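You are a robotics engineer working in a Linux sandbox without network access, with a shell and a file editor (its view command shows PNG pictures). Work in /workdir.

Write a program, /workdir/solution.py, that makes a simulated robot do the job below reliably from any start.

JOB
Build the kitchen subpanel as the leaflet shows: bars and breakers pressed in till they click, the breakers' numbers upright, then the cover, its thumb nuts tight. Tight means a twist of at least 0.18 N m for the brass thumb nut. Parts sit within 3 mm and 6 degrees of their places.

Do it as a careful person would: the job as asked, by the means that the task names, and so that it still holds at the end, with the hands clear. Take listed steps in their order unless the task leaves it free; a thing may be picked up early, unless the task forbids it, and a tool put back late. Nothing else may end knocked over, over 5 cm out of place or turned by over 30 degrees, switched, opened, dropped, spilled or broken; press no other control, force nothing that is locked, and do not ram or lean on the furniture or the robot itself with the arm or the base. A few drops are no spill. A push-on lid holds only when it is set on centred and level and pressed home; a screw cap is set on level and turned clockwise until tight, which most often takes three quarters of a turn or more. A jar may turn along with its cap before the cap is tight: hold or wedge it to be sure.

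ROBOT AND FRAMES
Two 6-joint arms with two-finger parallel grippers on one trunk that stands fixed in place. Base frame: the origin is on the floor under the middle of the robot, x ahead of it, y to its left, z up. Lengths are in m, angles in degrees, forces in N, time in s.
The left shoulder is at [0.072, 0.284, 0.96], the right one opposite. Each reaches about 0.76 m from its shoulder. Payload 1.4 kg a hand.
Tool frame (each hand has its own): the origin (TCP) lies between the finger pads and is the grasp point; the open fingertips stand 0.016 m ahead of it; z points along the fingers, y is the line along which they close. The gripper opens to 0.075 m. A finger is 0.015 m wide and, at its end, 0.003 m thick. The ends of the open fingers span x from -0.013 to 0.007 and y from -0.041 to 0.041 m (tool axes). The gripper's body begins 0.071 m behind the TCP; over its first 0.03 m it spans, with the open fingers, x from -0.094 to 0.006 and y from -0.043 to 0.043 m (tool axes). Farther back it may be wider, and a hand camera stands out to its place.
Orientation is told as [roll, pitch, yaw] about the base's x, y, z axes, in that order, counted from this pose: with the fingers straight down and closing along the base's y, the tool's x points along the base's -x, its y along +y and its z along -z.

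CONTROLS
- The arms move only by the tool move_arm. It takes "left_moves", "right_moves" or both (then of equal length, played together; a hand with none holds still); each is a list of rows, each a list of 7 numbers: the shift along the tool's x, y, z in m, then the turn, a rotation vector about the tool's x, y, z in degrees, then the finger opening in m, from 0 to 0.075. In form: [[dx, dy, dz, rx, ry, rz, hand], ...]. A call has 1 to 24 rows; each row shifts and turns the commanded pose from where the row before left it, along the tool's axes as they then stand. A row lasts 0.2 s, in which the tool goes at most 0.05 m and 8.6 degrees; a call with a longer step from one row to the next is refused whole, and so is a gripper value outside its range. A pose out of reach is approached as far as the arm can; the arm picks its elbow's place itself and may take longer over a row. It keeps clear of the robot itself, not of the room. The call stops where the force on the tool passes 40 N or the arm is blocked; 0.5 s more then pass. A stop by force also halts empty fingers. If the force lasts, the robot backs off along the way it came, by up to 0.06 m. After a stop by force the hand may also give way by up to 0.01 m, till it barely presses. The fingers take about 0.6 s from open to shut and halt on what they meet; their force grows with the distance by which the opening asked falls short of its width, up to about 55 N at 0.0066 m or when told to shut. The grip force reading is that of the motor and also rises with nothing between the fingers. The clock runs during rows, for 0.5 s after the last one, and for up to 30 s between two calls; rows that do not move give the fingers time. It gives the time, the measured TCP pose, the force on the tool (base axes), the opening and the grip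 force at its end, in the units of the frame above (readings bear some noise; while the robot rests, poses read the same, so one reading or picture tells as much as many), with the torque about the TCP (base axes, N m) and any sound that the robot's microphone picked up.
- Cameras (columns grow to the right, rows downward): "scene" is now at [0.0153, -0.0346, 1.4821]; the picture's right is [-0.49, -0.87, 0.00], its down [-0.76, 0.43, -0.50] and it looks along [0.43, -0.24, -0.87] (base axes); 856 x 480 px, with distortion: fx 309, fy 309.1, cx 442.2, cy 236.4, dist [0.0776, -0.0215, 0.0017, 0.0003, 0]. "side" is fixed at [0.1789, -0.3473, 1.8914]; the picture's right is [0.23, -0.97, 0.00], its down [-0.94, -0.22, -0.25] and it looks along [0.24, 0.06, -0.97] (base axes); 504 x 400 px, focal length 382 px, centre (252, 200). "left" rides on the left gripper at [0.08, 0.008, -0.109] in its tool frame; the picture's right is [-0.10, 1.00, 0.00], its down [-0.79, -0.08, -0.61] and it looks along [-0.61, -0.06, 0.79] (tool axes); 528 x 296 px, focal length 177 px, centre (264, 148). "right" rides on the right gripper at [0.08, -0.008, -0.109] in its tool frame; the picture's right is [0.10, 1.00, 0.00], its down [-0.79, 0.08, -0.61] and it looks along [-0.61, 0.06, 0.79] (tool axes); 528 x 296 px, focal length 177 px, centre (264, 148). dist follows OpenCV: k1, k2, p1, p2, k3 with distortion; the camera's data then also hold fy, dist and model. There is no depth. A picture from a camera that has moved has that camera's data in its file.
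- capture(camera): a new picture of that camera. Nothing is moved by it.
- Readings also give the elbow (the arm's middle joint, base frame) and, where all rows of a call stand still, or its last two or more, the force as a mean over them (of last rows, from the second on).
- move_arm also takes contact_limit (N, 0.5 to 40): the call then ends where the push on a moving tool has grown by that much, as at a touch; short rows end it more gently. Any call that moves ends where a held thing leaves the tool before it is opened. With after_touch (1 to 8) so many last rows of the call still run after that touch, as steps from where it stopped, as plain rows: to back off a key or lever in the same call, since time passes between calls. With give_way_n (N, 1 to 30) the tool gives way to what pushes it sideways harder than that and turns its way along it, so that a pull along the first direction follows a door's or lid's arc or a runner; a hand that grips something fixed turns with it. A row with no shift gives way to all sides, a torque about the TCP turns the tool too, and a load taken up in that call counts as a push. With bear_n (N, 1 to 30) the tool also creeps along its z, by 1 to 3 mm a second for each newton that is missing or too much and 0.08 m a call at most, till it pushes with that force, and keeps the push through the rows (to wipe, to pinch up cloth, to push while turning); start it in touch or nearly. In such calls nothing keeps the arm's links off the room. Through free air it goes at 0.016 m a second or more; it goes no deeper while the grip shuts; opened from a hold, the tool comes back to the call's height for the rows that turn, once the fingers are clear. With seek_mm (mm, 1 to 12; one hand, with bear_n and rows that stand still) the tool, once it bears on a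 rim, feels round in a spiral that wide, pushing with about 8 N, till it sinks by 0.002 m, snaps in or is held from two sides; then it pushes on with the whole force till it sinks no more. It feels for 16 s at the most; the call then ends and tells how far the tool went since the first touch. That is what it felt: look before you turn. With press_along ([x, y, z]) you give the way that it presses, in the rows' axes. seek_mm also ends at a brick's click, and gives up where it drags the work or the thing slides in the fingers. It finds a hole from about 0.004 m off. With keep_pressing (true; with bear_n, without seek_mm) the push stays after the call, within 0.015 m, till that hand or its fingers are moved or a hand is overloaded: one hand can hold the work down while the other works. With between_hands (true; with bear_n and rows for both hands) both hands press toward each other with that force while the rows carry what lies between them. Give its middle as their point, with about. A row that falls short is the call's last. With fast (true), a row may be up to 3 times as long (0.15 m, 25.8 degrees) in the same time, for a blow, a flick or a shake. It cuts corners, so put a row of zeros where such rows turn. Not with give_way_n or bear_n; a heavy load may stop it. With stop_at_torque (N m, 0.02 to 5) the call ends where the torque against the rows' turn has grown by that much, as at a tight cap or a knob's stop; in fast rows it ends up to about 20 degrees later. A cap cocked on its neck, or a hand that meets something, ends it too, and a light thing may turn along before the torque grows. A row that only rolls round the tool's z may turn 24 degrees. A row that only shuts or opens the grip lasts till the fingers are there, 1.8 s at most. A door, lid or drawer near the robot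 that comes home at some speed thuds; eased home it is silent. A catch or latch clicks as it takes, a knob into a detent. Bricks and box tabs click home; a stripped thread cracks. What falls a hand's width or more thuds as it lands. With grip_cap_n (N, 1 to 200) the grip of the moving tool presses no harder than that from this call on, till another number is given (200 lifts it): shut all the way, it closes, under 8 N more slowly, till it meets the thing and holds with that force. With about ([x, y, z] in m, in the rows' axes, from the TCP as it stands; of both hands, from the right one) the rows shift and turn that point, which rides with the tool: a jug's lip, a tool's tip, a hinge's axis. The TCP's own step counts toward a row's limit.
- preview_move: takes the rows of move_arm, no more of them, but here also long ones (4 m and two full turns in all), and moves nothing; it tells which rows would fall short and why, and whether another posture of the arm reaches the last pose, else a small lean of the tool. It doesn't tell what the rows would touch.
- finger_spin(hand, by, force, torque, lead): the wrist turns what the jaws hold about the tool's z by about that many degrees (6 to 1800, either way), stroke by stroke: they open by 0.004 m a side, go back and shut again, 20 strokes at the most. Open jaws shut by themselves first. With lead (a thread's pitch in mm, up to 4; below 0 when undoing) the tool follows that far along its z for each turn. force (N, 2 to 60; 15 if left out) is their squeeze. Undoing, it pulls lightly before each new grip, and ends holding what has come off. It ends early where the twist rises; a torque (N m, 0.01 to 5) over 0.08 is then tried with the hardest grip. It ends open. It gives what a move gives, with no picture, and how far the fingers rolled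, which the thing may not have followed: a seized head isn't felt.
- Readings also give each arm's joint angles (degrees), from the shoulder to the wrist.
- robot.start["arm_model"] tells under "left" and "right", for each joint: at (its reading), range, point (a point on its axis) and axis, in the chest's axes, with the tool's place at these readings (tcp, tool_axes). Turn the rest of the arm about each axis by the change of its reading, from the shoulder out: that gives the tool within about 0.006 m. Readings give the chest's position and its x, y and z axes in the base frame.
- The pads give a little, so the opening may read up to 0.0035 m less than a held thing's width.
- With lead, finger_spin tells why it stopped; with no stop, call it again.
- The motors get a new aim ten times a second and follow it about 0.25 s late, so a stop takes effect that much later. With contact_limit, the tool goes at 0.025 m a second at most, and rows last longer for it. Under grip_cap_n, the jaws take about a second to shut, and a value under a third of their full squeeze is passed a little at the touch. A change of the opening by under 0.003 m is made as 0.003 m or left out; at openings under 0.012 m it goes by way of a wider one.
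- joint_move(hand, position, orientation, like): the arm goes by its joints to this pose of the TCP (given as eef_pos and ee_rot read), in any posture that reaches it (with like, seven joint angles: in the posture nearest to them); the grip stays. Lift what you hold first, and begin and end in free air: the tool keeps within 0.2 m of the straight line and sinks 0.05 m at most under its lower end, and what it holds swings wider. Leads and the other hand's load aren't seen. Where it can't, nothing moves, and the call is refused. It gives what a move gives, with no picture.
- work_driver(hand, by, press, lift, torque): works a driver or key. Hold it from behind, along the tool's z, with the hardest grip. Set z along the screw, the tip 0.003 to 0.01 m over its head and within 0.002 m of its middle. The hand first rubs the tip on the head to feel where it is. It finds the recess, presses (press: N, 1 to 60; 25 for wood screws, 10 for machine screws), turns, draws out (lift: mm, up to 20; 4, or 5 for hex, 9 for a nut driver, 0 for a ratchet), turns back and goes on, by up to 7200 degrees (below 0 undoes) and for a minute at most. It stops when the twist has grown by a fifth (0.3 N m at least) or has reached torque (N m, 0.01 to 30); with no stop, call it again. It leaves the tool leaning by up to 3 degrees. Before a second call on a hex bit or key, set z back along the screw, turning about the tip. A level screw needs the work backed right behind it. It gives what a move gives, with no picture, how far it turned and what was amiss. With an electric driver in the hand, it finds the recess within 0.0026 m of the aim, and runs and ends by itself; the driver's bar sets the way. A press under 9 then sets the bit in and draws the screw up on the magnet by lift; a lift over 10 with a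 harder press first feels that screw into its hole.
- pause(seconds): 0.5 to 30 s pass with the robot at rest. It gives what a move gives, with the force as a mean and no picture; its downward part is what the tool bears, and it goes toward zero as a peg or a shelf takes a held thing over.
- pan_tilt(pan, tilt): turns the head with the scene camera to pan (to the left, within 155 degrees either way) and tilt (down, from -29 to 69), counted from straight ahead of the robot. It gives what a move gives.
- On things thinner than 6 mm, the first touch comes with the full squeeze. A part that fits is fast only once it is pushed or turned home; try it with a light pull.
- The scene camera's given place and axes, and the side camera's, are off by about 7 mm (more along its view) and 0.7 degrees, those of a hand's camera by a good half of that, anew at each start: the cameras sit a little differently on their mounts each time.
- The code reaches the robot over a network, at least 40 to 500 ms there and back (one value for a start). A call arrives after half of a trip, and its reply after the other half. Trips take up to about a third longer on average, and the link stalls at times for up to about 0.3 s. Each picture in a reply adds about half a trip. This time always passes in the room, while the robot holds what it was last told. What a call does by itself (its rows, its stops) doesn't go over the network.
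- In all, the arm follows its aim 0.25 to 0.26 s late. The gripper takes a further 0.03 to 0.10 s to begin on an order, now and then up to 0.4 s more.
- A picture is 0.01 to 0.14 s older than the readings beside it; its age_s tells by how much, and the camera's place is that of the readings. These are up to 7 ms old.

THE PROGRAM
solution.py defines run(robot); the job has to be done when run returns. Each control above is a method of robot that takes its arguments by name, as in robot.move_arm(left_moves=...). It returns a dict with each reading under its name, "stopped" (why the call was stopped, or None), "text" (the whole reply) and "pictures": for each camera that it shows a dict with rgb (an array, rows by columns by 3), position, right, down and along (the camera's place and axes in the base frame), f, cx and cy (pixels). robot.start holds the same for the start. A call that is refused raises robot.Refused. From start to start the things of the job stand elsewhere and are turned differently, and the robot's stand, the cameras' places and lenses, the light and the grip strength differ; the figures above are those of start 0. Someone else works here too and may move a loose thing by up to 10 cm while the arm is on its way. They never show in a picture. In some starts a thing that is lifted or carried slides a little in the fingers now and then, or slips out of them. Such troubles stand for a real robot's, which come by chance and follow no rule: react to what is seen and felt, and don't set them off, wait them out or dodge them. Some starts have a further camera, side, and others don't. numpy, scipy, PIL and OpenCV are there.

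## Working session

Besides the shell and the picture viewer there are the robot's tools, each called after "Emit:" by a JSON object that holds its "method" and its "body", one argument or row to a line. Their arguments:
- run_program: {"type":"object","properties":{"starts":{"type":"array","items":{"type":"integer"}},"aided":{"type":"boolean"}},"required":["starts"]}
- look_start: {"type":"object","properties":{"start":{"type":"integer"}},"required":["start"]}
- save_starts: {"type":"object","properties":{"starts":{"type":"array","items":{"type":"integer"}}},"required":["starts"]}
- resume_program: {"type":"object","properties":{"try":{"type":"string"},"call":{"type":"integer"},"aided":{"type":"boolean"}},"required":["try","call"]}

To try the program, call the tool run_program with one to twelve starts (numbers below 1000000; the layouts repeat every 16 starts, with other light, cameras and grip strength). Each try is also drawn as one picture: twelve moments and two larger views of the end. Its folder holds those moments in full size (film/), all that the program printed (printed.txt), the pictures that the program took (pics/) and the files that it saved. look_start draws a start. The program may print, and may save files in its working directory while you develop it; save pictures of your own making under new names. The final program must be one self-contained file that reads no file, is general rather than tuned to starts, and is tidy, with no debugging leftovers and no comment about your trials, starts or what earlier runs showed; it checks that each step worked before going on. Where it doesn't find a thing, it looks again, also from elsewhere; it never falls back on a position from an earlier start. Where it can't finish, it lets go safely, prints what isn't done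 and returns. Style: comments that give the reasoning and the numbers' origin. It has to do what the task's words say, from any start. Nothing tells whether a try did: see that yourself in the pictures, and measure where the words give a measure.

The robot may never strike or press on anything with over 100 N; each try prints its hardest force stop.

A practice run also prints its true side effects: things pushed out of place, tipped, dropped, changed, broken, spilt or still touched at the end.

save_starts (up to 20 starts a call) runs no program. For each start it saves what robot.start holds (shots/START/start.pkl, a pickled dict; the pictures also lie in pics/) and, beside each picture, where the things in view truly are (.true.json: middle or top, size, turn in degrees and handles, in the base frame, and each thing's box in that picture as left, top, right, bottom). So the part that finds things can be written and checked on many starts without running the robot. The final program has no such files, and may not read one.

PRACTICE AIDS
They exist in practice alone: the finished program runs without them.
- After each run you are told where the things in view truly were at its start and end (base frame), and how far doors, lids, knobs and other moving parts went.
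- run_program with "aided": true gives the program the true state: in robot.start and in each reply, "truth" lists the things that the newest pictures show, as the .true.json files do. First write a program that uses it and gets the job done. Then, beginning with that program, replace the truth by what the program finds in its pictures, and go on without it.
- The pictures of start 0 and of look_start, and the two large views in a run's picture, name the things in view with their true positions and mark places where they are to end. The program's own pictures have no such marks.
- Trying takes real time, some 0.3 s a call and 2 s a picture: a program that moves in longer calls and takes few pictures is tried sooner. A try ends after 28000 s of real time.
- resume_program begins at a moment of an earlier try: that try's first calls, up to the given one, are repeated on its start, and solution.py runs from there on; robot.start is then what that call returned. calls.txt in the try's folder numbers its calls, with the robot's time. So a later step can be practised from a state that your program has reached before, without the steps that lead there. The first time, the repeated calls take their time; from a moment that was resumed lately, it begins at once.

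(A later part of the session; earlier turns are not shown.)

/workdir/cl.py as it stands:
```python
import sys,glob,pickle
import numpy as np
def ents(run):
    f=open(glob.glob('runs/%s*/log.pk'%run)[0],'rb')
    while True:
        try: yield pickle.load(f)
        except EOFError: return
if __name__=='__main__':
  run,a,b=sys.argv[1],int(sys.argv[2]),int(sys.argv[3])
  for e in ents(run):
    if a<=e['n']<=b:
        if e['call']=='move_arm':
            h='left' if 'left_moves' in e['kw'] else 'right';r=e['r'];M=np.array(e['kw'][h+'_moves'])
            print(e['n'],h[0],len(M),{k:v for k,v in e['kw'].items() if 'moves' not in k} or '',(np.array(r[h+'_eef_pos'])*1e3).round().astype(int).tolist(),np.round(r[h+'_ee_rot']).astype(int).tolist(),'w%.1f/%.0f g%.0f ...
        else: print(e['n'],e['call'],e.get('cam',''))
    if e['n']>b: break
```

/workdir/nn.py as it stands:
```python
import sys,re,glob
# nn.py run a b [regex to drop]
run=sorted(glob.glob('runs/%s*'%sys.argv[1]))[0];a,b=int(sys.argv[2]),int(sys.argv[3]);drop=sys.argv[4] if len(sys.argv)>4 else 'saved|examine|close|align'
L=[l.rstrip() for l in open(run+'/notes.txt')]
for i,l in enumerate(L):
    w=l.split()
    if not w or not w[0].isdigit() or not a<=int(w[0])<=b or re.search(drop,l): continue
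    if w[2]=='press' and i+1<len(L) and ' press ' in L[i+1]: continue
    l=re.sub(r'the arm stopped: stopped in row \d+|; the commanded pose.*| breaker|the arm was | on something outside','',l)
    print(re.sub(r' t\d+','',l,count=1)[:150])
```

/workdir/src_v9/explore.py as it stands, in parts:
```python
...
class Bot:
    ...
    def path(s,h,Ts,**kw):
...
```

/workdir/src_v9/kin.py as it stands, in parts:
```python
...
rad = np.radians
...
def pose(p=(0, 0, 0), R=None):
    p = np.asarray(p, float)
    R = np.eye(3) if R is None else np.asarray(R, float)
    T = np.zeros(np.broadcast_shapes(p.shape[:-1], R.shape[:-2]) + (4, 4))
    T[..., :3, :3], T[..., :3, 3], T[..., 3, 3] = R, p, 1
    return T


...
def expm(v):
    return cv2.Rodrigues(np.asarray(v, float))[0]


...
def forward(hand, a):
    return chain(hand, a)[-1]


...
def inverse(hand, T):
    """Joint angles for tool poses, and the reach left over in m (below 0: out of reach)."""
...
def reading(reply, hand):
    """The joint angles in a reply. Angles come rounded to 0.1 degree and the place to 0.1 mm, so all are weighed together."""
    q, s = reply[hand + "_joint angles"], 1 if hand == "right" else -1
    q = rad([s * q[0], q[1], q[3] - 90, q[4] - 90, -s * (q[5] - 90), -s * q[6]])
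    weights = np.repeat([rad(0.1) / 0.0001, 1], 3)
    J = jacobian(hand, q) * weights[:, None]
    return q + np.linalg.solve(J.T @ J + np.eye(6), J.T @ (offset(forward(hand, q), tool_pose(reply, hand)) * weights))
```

```bash
cd /workdir; grep -E "^(119[4-9]|120[0-9]|121[0-9]|122[0-5]) " runs/041_start39/notes.txt | cut -c1-150; python cl.py 041_start39 1195 1225
```

```text
1194 t1935 seated [1.1 -0.2 0.9 0.2 -0.5 -0.1] [0.86 0.67] [0.79 0.73] True left lean 30 T[-0.8 0.2 0.6]
1201 t1947 press 8.0 [-0.16 0.03 -1.00] [4.5 0.4] [8 12 7 6 9] None 
1203 t1954 press 13.3 [-0.16 0.03 -1.00] [5.3 -0.2] [13 20 12 10 14] None 
1204 t1958 press 17.8 [-0.16 0.03 -1.00] [8.5 -1.6] [18 27 17 13 19] stopped in row 14 (left hand): the arm was blocked (hand on something outside); t
1205 t1961 press 17.8 [-0.16 0.03 -1.00] [11.6 -1.8] [18 27 17 13 19] stopped in row 16 (left hand): the arm was blocked (hand on something outside); 
1207 t1963 NOT FAST white breaker
1207 t1963 saved white breaker cpu 285 rss 393
1207 t1963 fingertip cost 6.8
1210 t1965 seated [1.0 0.0 0.9 0.3 -0.5 1.0] [0.84 0.65] [0.76 0.68] True left lean 30 T[-0.7 0.1 0.6]
1219 t1979 press 6.8 [-0.19 0.08 -1.00] [7.9 -2.8] [7 10 6 5 7] None 
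1220 t1984 press 11.4 [-0.19 0.08 -1.00] [8.4 -3.3] [11 16 11 9 12] None 
1221 t1990 press 15.1 [-0.19 0.08 -1.00] [10.4 -4.3] [15 21 14 12 16] stopped in row 24 (left hand): the arm was blocked (hand on something outside); 
1222 t1996 press 15.1 [-0.19 0.08 -1.00] [17.6 -7.2] [15 21 14 12 16] stopped in row 24 (left hand): the arm was blocked (hand on something outside); 
1224 t1998 NOT FAST white breaker
1224 t1998 saved white breaker cpu 286 rss 393
1224 t1998 fingertip cost 6.8
1195 l 1  [561, 18, 824] [-2, -28, -28] w11.9/12 g0 F [4, -2, 1]  
1196 l 2  [560, 20, 824] [-1, -27, -29] w11.9/12 g0 F [2, -3, 0]  
1197 l 3  [557, 21, 820] [-1, -26, -29] w11.9/12 g0 F [-2, 1, 0]  
1198 l 2  [558, 21, 817] [-1, -26, -29] w11.9/12 g0 F [-3, 1, 2]  
1199 l 2  [558, 21, 817] [-1, -26, -29] w11.9/12 g0 F [2, -2, 3]  
1200 l 5  [558, 20, 817] [-1, -26, -29] w11.9/12 g0 F [-1, 1, 5]  
1201 l 18  [556, 20, 817] [-1, -26, -29] w11.9/12 g0 F [-6, 3, 5]  
1202 l 24  [555, 20, 815] [-1, -26, -29] w11.9/12 g0 F [-3, 1, 12]  
1203 l 6  [557, 19, 817] [-1, -26, -29] w11.9/12 g0 F [-3, 1, 5]  
1204 l 24  [561, 20, 817] [-2, -27, -28] w11.9/12 g0 F [2, -1, 4]  row 14 (left hand): the arm was blocked (hand on something 
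1205 l 24  [564, 20, 816] [-1, -28, -28] w11.9/12 g0 F [-1, 0, 3]  row 16 (left hand): the arm was blocked (hand on something 
1206 l 1  [564, 19, 816] [-1, -28, -28] w11.9/12 g0 F [-3, 2, 2]  
1207 l 2  [554, 25, 828] [-1, -25, -29] w11.9/12 g0 F [-2, 1, -2]  
1208 l 1  [555, 25, 828] [-1, -25, -29] w11.9/12 g0 F [-1, 1, -1]  
1209 l 1  [561, 17, 840] [-1, -29, -23] w11.9/12 g0 F [11, -6, 0]  
1210 capture left
1211 l 2  [554, 16, 827] [-2, -29, -24] w11.9/12 g0 F [0, 0, 0]  
1212 l 2  [555, 15, 828] [-2, -29, -24] w11.9/12 g0 F [-1, 1, -1]  
1213 l 2  [557, 15, 829] [-2, -29, -25] w11.9/12 g0 F [1, -1, 0]  
1214 l 2  [557, 14, 830] [-2, -29, -25] w11.9/12 g0 F [4, -2, -1]  
1215 l 4  [558, 13, 827] [-2, -29, -24] w11.9/12 g0 F [-3, 2, 0]  
1216 l 3  [556, 14, 818] [-2, -28, -25] w11.9/12 g0 F [-2, 1, 1]  
1217 l 2  [556, 14, 817] [-2, -28, -24] w11.9/12 g0 F [1, 0, 0]  
1218 l 5  [558, 14, 816] [-2, -28, -25] w11.9/12 g0 F [0, 0, 5]  
1219 l 17  [557, 15, 816] [-2, -28, -24] w11.9/12 g0 F [-4, 2, 4]  
1220 l 23  [558, 13, 816] [-2, -28, -24] w11.9/12 g0 F [-1, 1, 4]  
1221 l 24  [560, 13, 817] [-2, -29, -24] w11.9/12 g0 F [2, -1, 3]  row 24 (left hand): the arm was blocked (hand on something 
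1222 l 24  [567, 11, 816] [-2, -32, -24] w11.9/12 g0 F [1, 0, 1]  row 24 (left hand): the arm was blocked (hand on something 
1223 l 1  [567, 11, 816] [-2, -32, -24] w11.9/12 g0 F [2, 0, 0]  
1224 l 2  [556, 18, 830] [-1, -28, -24] w11.9/12 g0 F [1, -1, -2]  
1225 l 1  [556, 18, 830] [-1, -28, -24] w11.9/12 g0 F [1, 0, -1]  
```

```bash
cd /workdir; cat > pops.py <<'E'
import sys,glob,re
from cl import ents
for run in sorted(glob.glob('runs/%s*'%sys.argv[1])):
    N=[(int(l.split()[0]),l.split()[2]+' '+(l.split()[3][:2] if l.split()[2]=='saved' else '')) for l in open(run+'/notes.txt') if l.split() and l.split()[0].isdigit() and len(l.split())>3]
    o=[];net=0;last=-9
    for e in ents(run[5:]):
        h=str((e.get('r') or {}).get('heard') or e.get('heard') or '')
        net+=h.count('snap')-h.count('pop')
        if 'pop' in h or 'snap' in h and e['n']-last<12:
            part=[t for n,t in N if n<e['n'] and t.startswith('saved')][-1][6:]
            o.append('%d %s %s>%s:%s'%(e['n'],part,[t for n,t in N if n<e['n']][-1].strip(),next((t for n,t in N if n>=e['n']),'').strip(),h.replace('snap','+').replace('pop','-').replace(', ','')))
            if 'pop' in h: last=e['n']
    print(run[-2:],'net',net,' | '.join(o))
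E
python pops.py 041
```

```text
32 net 12 
33 net 12 1019 wh watch>watch:- | 1020 wh watch>watch:+ | 1025 wh watch>down:- | 1028 wh watch>saved wh:+
34 net 12 
36 net 12 209 ne gripped>carry:-
37 net 12 
38 net 10 797 bl gripped>carry:-
39 net 10 1169 wh watch>watch:- | 1170 wh watch>watch:- | 1171 wh watch>watch:+
42 net 12 1171 bl gripped>carry:- | 1172 bl carry>watch:+ | 1293 bl press>saved wh:- | 1294 wh plan>examine:+
43 net 2 538 ne gripped>carry:-
44 net 12 
45 net 11 1241 wh press>press:- | 1242 wh press>press:+
47 net 11 849 wh watch>watch:-
```

```bash
cd /workdir; for r in 32 33 34 36 37 42 44 45 47; do a=$(grep -m1 "saved cover" runs/041_start$r/notes.txt | cut -d' ' -f1); b=$(grep -m1 "saved thumb" runs/041_start$r/notes.txt | cut -d' ' -f1); echo "== $r $a $b"; [ -n "$a" ] && python nn.py 041_start$r $a ${b:-9999} 'saved|examine|close|next|watch|gripped|carry|spiral 0.002' | sed -E 's/down \[[^]]*\] \[[^]]*\]/down/; s/cover (\[[^]]*\]) .*/cover \1/' | cut -c1-70 | head -12 | tr '\n' ';'; echo; done
```

```text
== 32 929 1023
929 plan cover U[534 115]-rx45/45-U-rx0/0-U;940 SETBACK cover no clear way for the arm;949 down [3.4 8.4 2.9 0.5 -0.6 -0.2];951 plan cover U[540 124]-lx10/10-U-rx0/0-U;967 down [1.8 -0.5 0.4 0.0 0.3 -0.0];969 plan cover U[413 109]-rx0/0-U;1009 aligned [3.3 1.1 7.7 0.9 -0.7 0.1];1013 down [-1.4 -0.5 -3.2 0.3 1.3 0.1];1020 cover [0.1 -0.1 0.5 -0.1 0.4 -0.0];1023 cover [-0.9 -0.5 1.1 -0.2 -0.9 -0.2];1023 plan thumb nut U[426 -73]-ry40/40-U;
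== 33 1140 1176
1140 plan cover U[512 296]-lx30/30-U;1163 aligned [1.7 -1.7 8.3 -0.3 -0.9 -0.0];1167 down [0.1 -0.2 2.5 0.8 0.5 -0.0];1173 cover [0.9 0.1 0.7 0.2 0.2 0.1];1176 cover [1.1 -0.3 0.7 0.0 0.3 -0.1];1176 plan thumb nut U[408 -176]-ly35/35-U;
== 34 885 937
885 plan cover U[532 313]-lx25/25-U;922 aligned [2.5 -1.2 13.4 0.1 0.1 0.1];926 down [3.0 -1.5 7.1 0.7 1.0 -0.1];928 spiral 0.004 [0.9 -0.7 -3.7 0.2 0.8 -0.0];934 cover [1.1 0.1 0.6 0.1 0.3 0.2];937 cover [1.0 -0.1 0.7 -0.0 0.3 -0.1];937 plan thumb nut U[357 -56]-ly30/30-U;
== 36 1150 1409
1150 plan cover U[579 218]-lx20/20-U-rx40/40-U-rx25/25-U;1167 down [4.3 -0.1 1.5 0.1 -0.2 0.3];1169 plan cover U[362 236]-rx40/40-U-rx20/20-U;1180 find cover True 2 [-189 296 0 0 0 150];1180 plan cover U[363 235]-rx40/40-U-rx20/20-U;1198 down [2.6 0.2 -0.9 -0.4 0.2 -0.1];1200 plan cover U[444 -406]-rx20/20-U;1236 aligned [4.5 2.2 16.2 0.0 -1.5 -0.5];1241 down [3.8 2.6 7.2 -0.6 -0.1 -0.6];1243 spiral 0.004 [0.5 5.2 2.2 0.3 0.2 0.5];1269 aligned [2.3 1.0 10.5 0.1 -1.3 0.1];1273 down [3.3 1.6 8.4 -0.1 -0.2 0.1];
== 37 978 1031
978 plan cover U[574 292]-lx25/25-U;1016 aligned [1.6 -2.3 6.6 -0.2 -0.3 -0.3];1021 down [0.9 -2.0 4.8 0.2 0.6 -0.3];1028 cover [1.2 -0.1 0.7 0.1 0.3 0.2];1031 cover [1.1 -0.4 0.6 0.0 0.3 -0.1];1031 plan thumb nut U[352 58]-ly35/35-U;
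== 42 1444 1568
1444 plan cover U[578 234]-lx25/25-U-rx50/50-U-rx10/10-U;1461 down [2.5 -2.8 0.3 -0.3 0.0 0.1];1463 plan cover U[410 216]-rx50/50-U-rx10/10-U;1482 down [0.9 1.3 -0.2 -0.2 0.3 -0.0];1484 plan cover U[423 -411]-rx10/10-U;1520 aligned [4.1 2.0 13.9 -0.3 -1.0 0.0];1525 down [4.3 2.9 4.4 -0.6 -0.1 -0.2];1527 spiral 0.004 [4.2 6.3 0.2 0.4 -0.2 0.1];1554 aligned [3.9 0.4 15.3 0.9 -1.2 0.1];1558 down [-1.4 -1.4 -5.6 0.3 1.2 -0.1];1565 cover [1.1 -0.0 0.5 0.0 0.2 0.0];1568 cover [1.1 -0.4 0.6 0.0 0.1 -0.0];
== 44 1003 1086
1003 plan cover U[489 302]-lx25/25-U;1040 aligned [0.6 -0.8 8.1 -0.7 -0.6 -0.5];1044 down [0.0 -0.0 6.5 -0.3 -0.0 -0.3];1046 spiral 0.004 [0.8 0.5 0.1 0.2 0.4 0.1];1073 aligned [2.1 -1.6 9.5 -0.6 -1.3 0.0];1077 down [0.4 -0.3 2.4 0.2 -0.1 0.3];1083 cover [1.2 -0.9 0.4 0.0 0.2 0.0];1086 cover [1.0 -1.2 0.6 -0.1 0.3 -0.1];1086 plan thumb nut U[353 56]-ly35/35-U;
== 45 1244 1299
1244 plan cover U[499 405]-lx10/10-U;1285 aligned [1.7 -0.2 10.8 -0.3 -0.8 0.1];1290 down [-2.0 2.0 -2.4 0.6 1.0 0.2];1296 cover [0.4 1.2 0.6 0.2 0.5 -0.0];1299 cover [0.4 0.6 0.6 0.0 0.4 -0.3];1299 plan thumb nut U[336 -44]-ly25/25-U;
== 47 1028 1107
1028 plan cover U[586 311]-lx50/50-U-rx25/25-U;1051 down [7.1 -17.7 8.5 -2.5 -1.1 -0.7];1053 plan cover U[365 -300]-rx25/25-U;1092 aligned [1.8 1.8 10.0 0.4 -1.4 -0.1];1097 down [-1.4 -0.0 -5.8 -0.5 0.4 -0.1];1104 cover [1.2 1.3 0.4 0.1 0.1 0.2];1107 cover [0.8 1.1 0.7 -0.1 0.3 -0.2];1107 plan thumb nut U[395 -41]-ly30/30-U;
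```

```bash
cd /workdir; python nn.py 041_start37 1050 1100 'saved|examine|close|next|watch' | cut -c1-140; python cl.py 041_start37 1076 1090; python nn.py 041_start32 1062 1095 'saved|examine|close|next|watch'| cut -c1-140
```

```text
1071 aligned [2.7 0.7 5.5 1.0 -0.9 -1.1]
1074 down [-0.2 1.4 0.5 1.2 -0.1 -1.1] [-0.7 1.9 -3.3 1.4 0.2 -1.1] [-1.2 1.9 -3.4 1.4 0.4 -1.1]
1081 nut height [-0.0 0.1 5.4] 0.64 197 0.71 T[-0.0 0.0 5.5]
1084 stroke 25 False w 24.8 f 21 tz 0.12 [-14.2 19.9 -7.0 -3.8 -1.5 3.0] None
1088 stroke 25 False w 25.2 f 23 tz 0.10 [-13.7 13.9 -2.5 -2.7 -1.6 2.9] None
1089 SETBACK thumb nut left hand out of reach, approached as far as the arm can
1094 nut height [-0.0 0.1 7.6] 0.56 121 0.88 T[-0.0 0.0 5.5]
1097 stroke 25 False w 25.2 f 22 tz 0.12 [2.8 1.9 1.9 -0.5 0.2 0.4] None
1076 capture left
1077 l 1  [630, 140, 837] [-5, 39, 102] w39.2/40 g0 F [6, 0, 0]  
1078 l 5  [627, 157, 888] [-6, 39, 102] w39.2/40 g0 F [5, -1, -1]  
1079 l 1  [626, 157, 889] [-6, 39, 102] w44.3/44 g0 F [6, 0, -1]  
1080 l 15  [608, 108, 868] [-7, -45, 45] w44.3/44 g0 F [-1, 1, 0]  
1081 capture left
1082 l 4  [624, 122, 826] [-6, -45, 44] w44.3/44 g0 F [0, -1, 1]  
1083 l 1 {'grip_cap_n': 25} [625, 121, 822] [-6, -45, 43] w24.8/0 g21 F [-2, 0, 0]  
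1084 l 17 {'stop_at_torque': 0.2} [653, 140, 851] [14, -49, -90] w24.8/0 g21 F [3, -1, 1]  
1085 l 1 {'grip_cap_n': 200} [641, 141, 842] [10, -49, -88] w43.9/44 g1 F [-12, 0, 0]  
1086 l 17  [628, 120, 829] [-6, -45, 44] w43.9/44 g0 F [-9, 5, 0]  
1087 l 1 {'grip_cap_n': 25} [628, 121, 828] [-6, -45, 44] w25.2/0 g22 F [2, 1, 2]  
1088 l 17 {'stop_at_torque': 0.2} [648, 136, 847] [13, -49, -90] w25.2/0 g23 F [-9, -2, 0]  
1089 l 1 {'grip_cap_n': 200} [644, 136, 844] [12, -49, -89] w44.3/44 g0 F [-4, 0, -1]  
1090 l 1  [644, 136, 844] [12, -49, -89] w44.3/44 g0 F [-3, 0, 0]  
1064 down [0.7 -0.7 1.5 0.9 0.2 -0.5] [0.7 -0.6 -2.0 1.0 0.3 -0.5] [1.0 -0.1 -1.6 1.1 0.3 -0.5]
1071 nut height [0.0 0.1 5.8] 0.57 254 0.75 T[-0.0 0.0 5.5]
1074 stroke 25 False w 24.4 f 27 tz 0.09 [0.6 -1.1 1.9 -0.1 0.2 -0.3] None
1078 stroke 25 False w 24.4 f 26 tz 0.12 [12.4 -6.3 6.8 1.2 1.8 -1.5] None
1082 stroke 25 False w 24.8 f 27 tz 0.03 [2.1 -1.0 2.6 0.2 0.3 -0.2] None
1086 stroke 25 False w 24.8 f 21 tz 0.11 [12.0 -5.9 7.2 0.9 1.9 -1.2] None
1090 stroke 25 False w 24.4 f 21 tz 0.10 [2.0 -1.1 2.2 0.0 0.5 -0.4] None
1094 stroke 25 False w 24.4 f 21 tz 0.10 [1.1 -1.2 3.0 0.0 0.4 -0.3] None
```

```bash
cd /workdir; cat > st2.py <<'E'
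import sys;sys.path[:0]=['src','.']
from cl import *
from kin import *
np.set_printoptions(precision=1,suppress=True,linewidth=150)
run,a,b=sys.argv[1],int(sys.argv[2]),int(sys.argv[3]);T=None
for e in ents(run):
    if a<=e['n']<=b and e['call']=='move_arm':
        h='left' if 'left_moves' in e['kw'] else 'right';r=e['r'];M=np.array(e['kw'][h+'_moves']);q=reading(r,h)
        if T is None: T=forward(h,q);t=r['t'];continue
        W=[]
        for m in M: T=T@pose(m[:3],expm(rad(m[3:6])));W.append(T)
        j,s=inverse(h,np.array(W))
        print(e['n'],len(M),'dt %.1f'%(r['t']-t),'read',np.degrees(q),'cmd-read',np.degrees(j[-1]-q),'minspare %.1f end %.1f'%(s.min()*1e3,s[-1]*1e3),'maxrow',np.degrees(np.abs(np.diff(j,axis=0)).max(0)) if len(M)>1 else '');t=r['t']
    if e['n']>b: break
E
python st2.py 041_start37 1081 1089; python st2.py 041_start32 1071 1084
```

```text
1083 1 dt 1.8 read [-24.7  63.9 -41.1 -49.8  37.8  56.1] cmd-read [-0.  -0.6  0.4  0.   0.2  0.2] minspare 24.6 end 24.6 maxrow 
1084 17 dt 5.0 read [ -6.9  71.1 -59.5 -39.  -44.4 -65.6] cmd-read [-0.1 -1.1  3.9  2.  -0.5 -0.4] minspare 8.3 end 8.3 maxrow [ 1.4  7.8 15.9 14.1  6.   9.3]
1085 1 dt 1.1 read [ -6.9  71.3 -58.8 -36.5 -44.7 -66.2] cmd-read [-0.1 -1.2  3.2 -0.5 -0.2  0.3] minspare 8.3 end 8.3 maxrow 
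1086 17 dt 4.3 read [-24.6  64.2 -43.1 -48.4  37.7  56.2] cmd-read [-0.5 -0.8  1.1 -0.5  0.8  0.7] minspare 22.4 end 22.8 maxrow [ 1.4  5.4 11.3 11.5  6.1  9. ]
1087 1 dt 1.9 read [-24.6  64.3 -43.1 -48.6  37.8  56.2] cmd-read [-0.5 -0.9  1.1 -0.3  0.7  0.7] minspare 22.8 end 22.8 maxrow 
1088 17 dt 5.3 read [ -7.2  70.8 -58.1 -39.1 -44.8 -65.9] cmd-read [ 0.1 -1.2  4.2  1.1  0.2 -0. ] minspare 9.8 end 9.8 maxrow [ 1.4  7.4 15.2 13.8  6.   9.3]
1089 1 dt 1.9 read [ -7.3  70.1 -56.4 -39.5 -44.7 -65.6] cmd-read [ 0.2 -0.6  2.5  1.5  0.1 -0.3] minspare 9.8 end 9.8 maxrow 
1073 1 dt 1.9 read [ 18.7  59.9 -29.5 -70.6  14.9  15.6] cmd-read [ 0.  -0.4  0.1 -0.2  0.1 -0. ] minspare 42.5 end 42.5 maxrow 
1074 9 dt 4.2 read [ 28.   71.4 -54.  -48.5 -31.3 -37.9] cmd-read [ 0.2 -0.7  0.8 -0.3 -0.6 -0.2] minspare 10.4 end 10.4 maxrow [ 1.2  4.9 10.2  8.7  5.6  6.9]
1075 1 dt 1.1 read [ 28.3  71.7 -54.4 -48.  -31.7 -38.1] cmd-read [-0.  -0.9  1.2 -0.8 -0.2 -0.1] minspare 10.4 end 10.4 maxrow 
1076 9 dt 2.7 read [ 18.3  60.2 -30.  -70.   15.4  15.5] cmd-read [-0.3 -0.4 -0.2  0.2  0.5  0.6] minspare 21.7 end 41.1 maxrow [1.2 3.3 6.9 6.5 5.6 6.6]
1077 1 dt 2.0 read [ 18.3  60.3 -30.3 -69.9  15.4  15.7] cmd-read [-0.3 -0.5  0.1  0.   0.4  0.4] minspare 41.1 end 41.1 maxrow 
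1078 9 dt 2.9 read [ 28.   72.8 -55.  -46.5 -31.3 -38. ] cmd-read [ 0.2 -2.   1.7 -2.2 -0.7 -0.2] minspare 10.3 end 10.3 maxrow [ 1.2  4.9 10.3  8.8  5.6  7. ]
1079 1 dt 1.3 read [ 28.2  72.8 -56.5 -46.9 -31.7 -38.1] cmd-read [ 0.  -2.   3.2 -1.8 -0.2 -0.1] minspare 10.3 end 10.3 maxrow 
1080 9 dt 2.5 read [ 18.3  60.3 -30.1 -70.1  15.6  15.5] cmd-read [-0.2 -0.5 -0.1  0.2  0.1  0.6] minspare 21.4 end 41.1 maxrow [1.2 3.3 7.  6.5 5.6 6.6]
1081 1 dt 1.8 read [ 18.2  60.4 -30.2 -69.9  15.5  15.7] cmd-read [-0.2 -0.5  0.   0.1  0.2  0.3] minspare 41.1 end 41.1 maxrow 
1082 9 dt 4.1 read [ 28.1  71.8 -54.5 -48.1 -31.4 -38.2] cmd-read [ 0.2 -0.8  0.9 -0.5 -0.7 -0. ] minspare 10.0 end 10.0 maxrow [ 1.2  5.  10.4  8.8  5.6  7. ]
1083 1 dt 1.1 read [ 28.2  72.9 -56.7 -46.3 -31.6 -38.5] cmd-read [ 0.1 -1.9  3.1 -2.3 -0.6  0.3] minspare 10.0 end 10.0 maxrow 
1084 9 dt 2.6 read [ 18.5  60.2 -30.2 -69.9  14.7  15.4] cmd-read [-0.4 -0.3  0.  -0.   0.8  0.6] minspare 20.8 end 41.2 maxrow [1.2 3.4 7.2 6.7 5.6 6.7]
```

```bash
cd /workdir; cat slips.py; python slips.py 041 | cut -c1-200
```

```text
import sys,glob,re
from cl import *
for run in sorted(glob.glob('runs/%s*'%sys.argv[1])):
    r=run[5:];notes=open(run+'/notes.txt').read().split('\n');prev=[];want=None;last={}
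    for e in ents(r):
        if e['call']=='move_arm':
            h='left' if 'left_moves' in e['kw'] else 'right';R=e['r']
            if R['stopped'] and 'left the tool' in R['stopped']:
                pl=[l for l in notes if ' plan ' in l and int(l.split()[0])<=e['n']][-1].split()
                gr=[l for l in notes if ' gripped ' in l and int(l.split()[0])<=e['n']][-1].split()
                want=(pl[3],np.array(R[h+'_eef_pos']),dict(last))
                print(r[4:],e['n'],pl[3],''.join(pl[5:])[-22:],'since grip %d calls %.0f s'%(e['n']-int(gr[0]),R['t']-float(gr[1][1:])),R['stopped'][11:18],'from',(np.array(prev[h+'_eef_pos'])*1e3).round().astype(int).tolist(),'at',(want[1]*1e3).round().astype(int).tolist(),end=' ')
                k=0
            prev=R
        elif e['call']=='capture' and e.get('truth'):
            if want:
                for t in e['truth']:
                    if want[0] in t['name'] and 'centre' in t and (t['name'] not in want[2] or np.linalg.norm(np.array(t['centre'])-want[2][t['name']])>.01):
                        print('->',(np.array(t['centre'])*1e3).round().astype(int).tolist(),end='');k=9
                k+=1
                if k>3: print();want=None
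            for t in e['truth']:
                if 'centre' in t: last[t['name']]=np.array(t['centre'])
start33 103 ground E[415-545]-rx60/36-U since grip 2 calls 4 s row 4 ( from [409, -521, 803] at [413, -467, 861] -> [382, -500, 780]
start34 581 blue U[367-514]-ry20/20-U since grip 2 calls 3 s row 4 ( from [355, -517, 826] at [381, -467, 854] -> [326, -506, 764]-> [574, -239, 742]
start34 825 white U[372-227]-ry20/20-U since grip 1 calls 1 s row 2 ( from [371, -219, 799] at [371, -219, 829] -> [357, -223, 764]
start36 426 red U[408-57]-ly30/30-U since grip 2 calls 4 s row 7 ( from [401, -45, 823] at [411, 14, 886] -> [367, -461, 742]-> [565, -455, 742]-> [356, -19, 752]
start36 568 red U[437-468]-ry20/20-U since grip 2 calls 3 s row 5 ( from [432, -466, 827] at [536, -337, 888] -> [550, 64, 779]-> [509, -449, 742]
start36 764 blue U[359143]-ly30/30-U since grip 2 calls 4 s row 4 ( from [357, 154, 823] at [362, 111, 898] -> [498, -344, 742]-> [584, -254, 742]-> [378, 156, 764]
start36 1633 thumb 2]-ly40/40-U-ry35/35-U since grip 216 calls 322 s row 5 ( from [630, 90, 834] at [682, -90, 914] -> [669, 115, 738]-> [324, -1, 738]
start37 1365 thumb U[322-100]-ly0/0-U since grip 69 calls 106 s row 2 ( from [468, 128, 830] at [468, 128, 842] -> [632, 132, 801]-> [551, -214, 738]
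start37 1442 thumb U[322-100]-ly0/0-U since grip 146 calls 222 s row 1 ( from [469, 129, 834] at [469, 129, 831] -> [632, 132, 801]-> [551, -214, 738]
start38 60 green U[545-212]-ry10/10-U since grip 2 calls 3 s row 1 ( from [531, -229, 812] at [533, -229, 828] -> [531, -237, 764]
start38 622 blue U[368-89]-ly20/20-U since grip 2 calls 3 s row 7 ( from [357, -109, 828] at [493, -3, 917] -> [276, -406, 12]-> [460, -225, 742]
start38 872 blue U[371-89]-ly20/20-U since grip 2 calls 3 s row 3 ( from [349, -109, 828] at [372, -100, 908] -> [276, -406, 12]-> [351, -93, 764]
start43 613 green U[35387]-ly30/30-U since grip 2 calls 4 s row 7 ( from [354, 84, 817] at [507, 30, 902] -> [-524, 252, 38]
start44 204 neutral -E-rx50/40-U-rx10/10-U since grip 2 calls 3 s row 4 ( from [365, 165, 779] at [363, 154, 820] -> [393, 157, 737]
start44 900 white -S-rx50/40-U-ry30/30-U since grip 2 calls 4 s row 7 ( from [484, -247, 774] at [455, -292, 786] -> [455, -247, 742]
start45 547 red 6]-rx50/40-U-ly20/20-U since grip 2 calls 3 s row 6 ( from [442, -170, 776] at [418, -151, 831] -> [550, 214, 779]-> [550, 87, 779]-> [419, -178, 751]
start45 682 blue U[3898]-ly20/20-U since grip 1 calls 1 s row 2 ( from [386, 8, 799] at [385, 7, 827] start45 683 blue U[3898]-ly20/20-U since grip 2 calls 2 s row 1 ( from [385, 7, 827] at [385, 7, 8
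start45 812 blue 1]-rx50/40-U-ly30/30-U since grip 2 calls 5 s row 8 ( from [641, -204, 775] at [536, -102, 836] -> [550, 189, 779]-> [399, 50, 742]-> [574, -124, 742]
start45 961 blue U[538-170]-ry30/30-U since grip 2 calls 4 s row 7 ( from [529, -157, 825] at [558, -4, 864] -> [550, 189, 779]-> [617, 18, 774]
```

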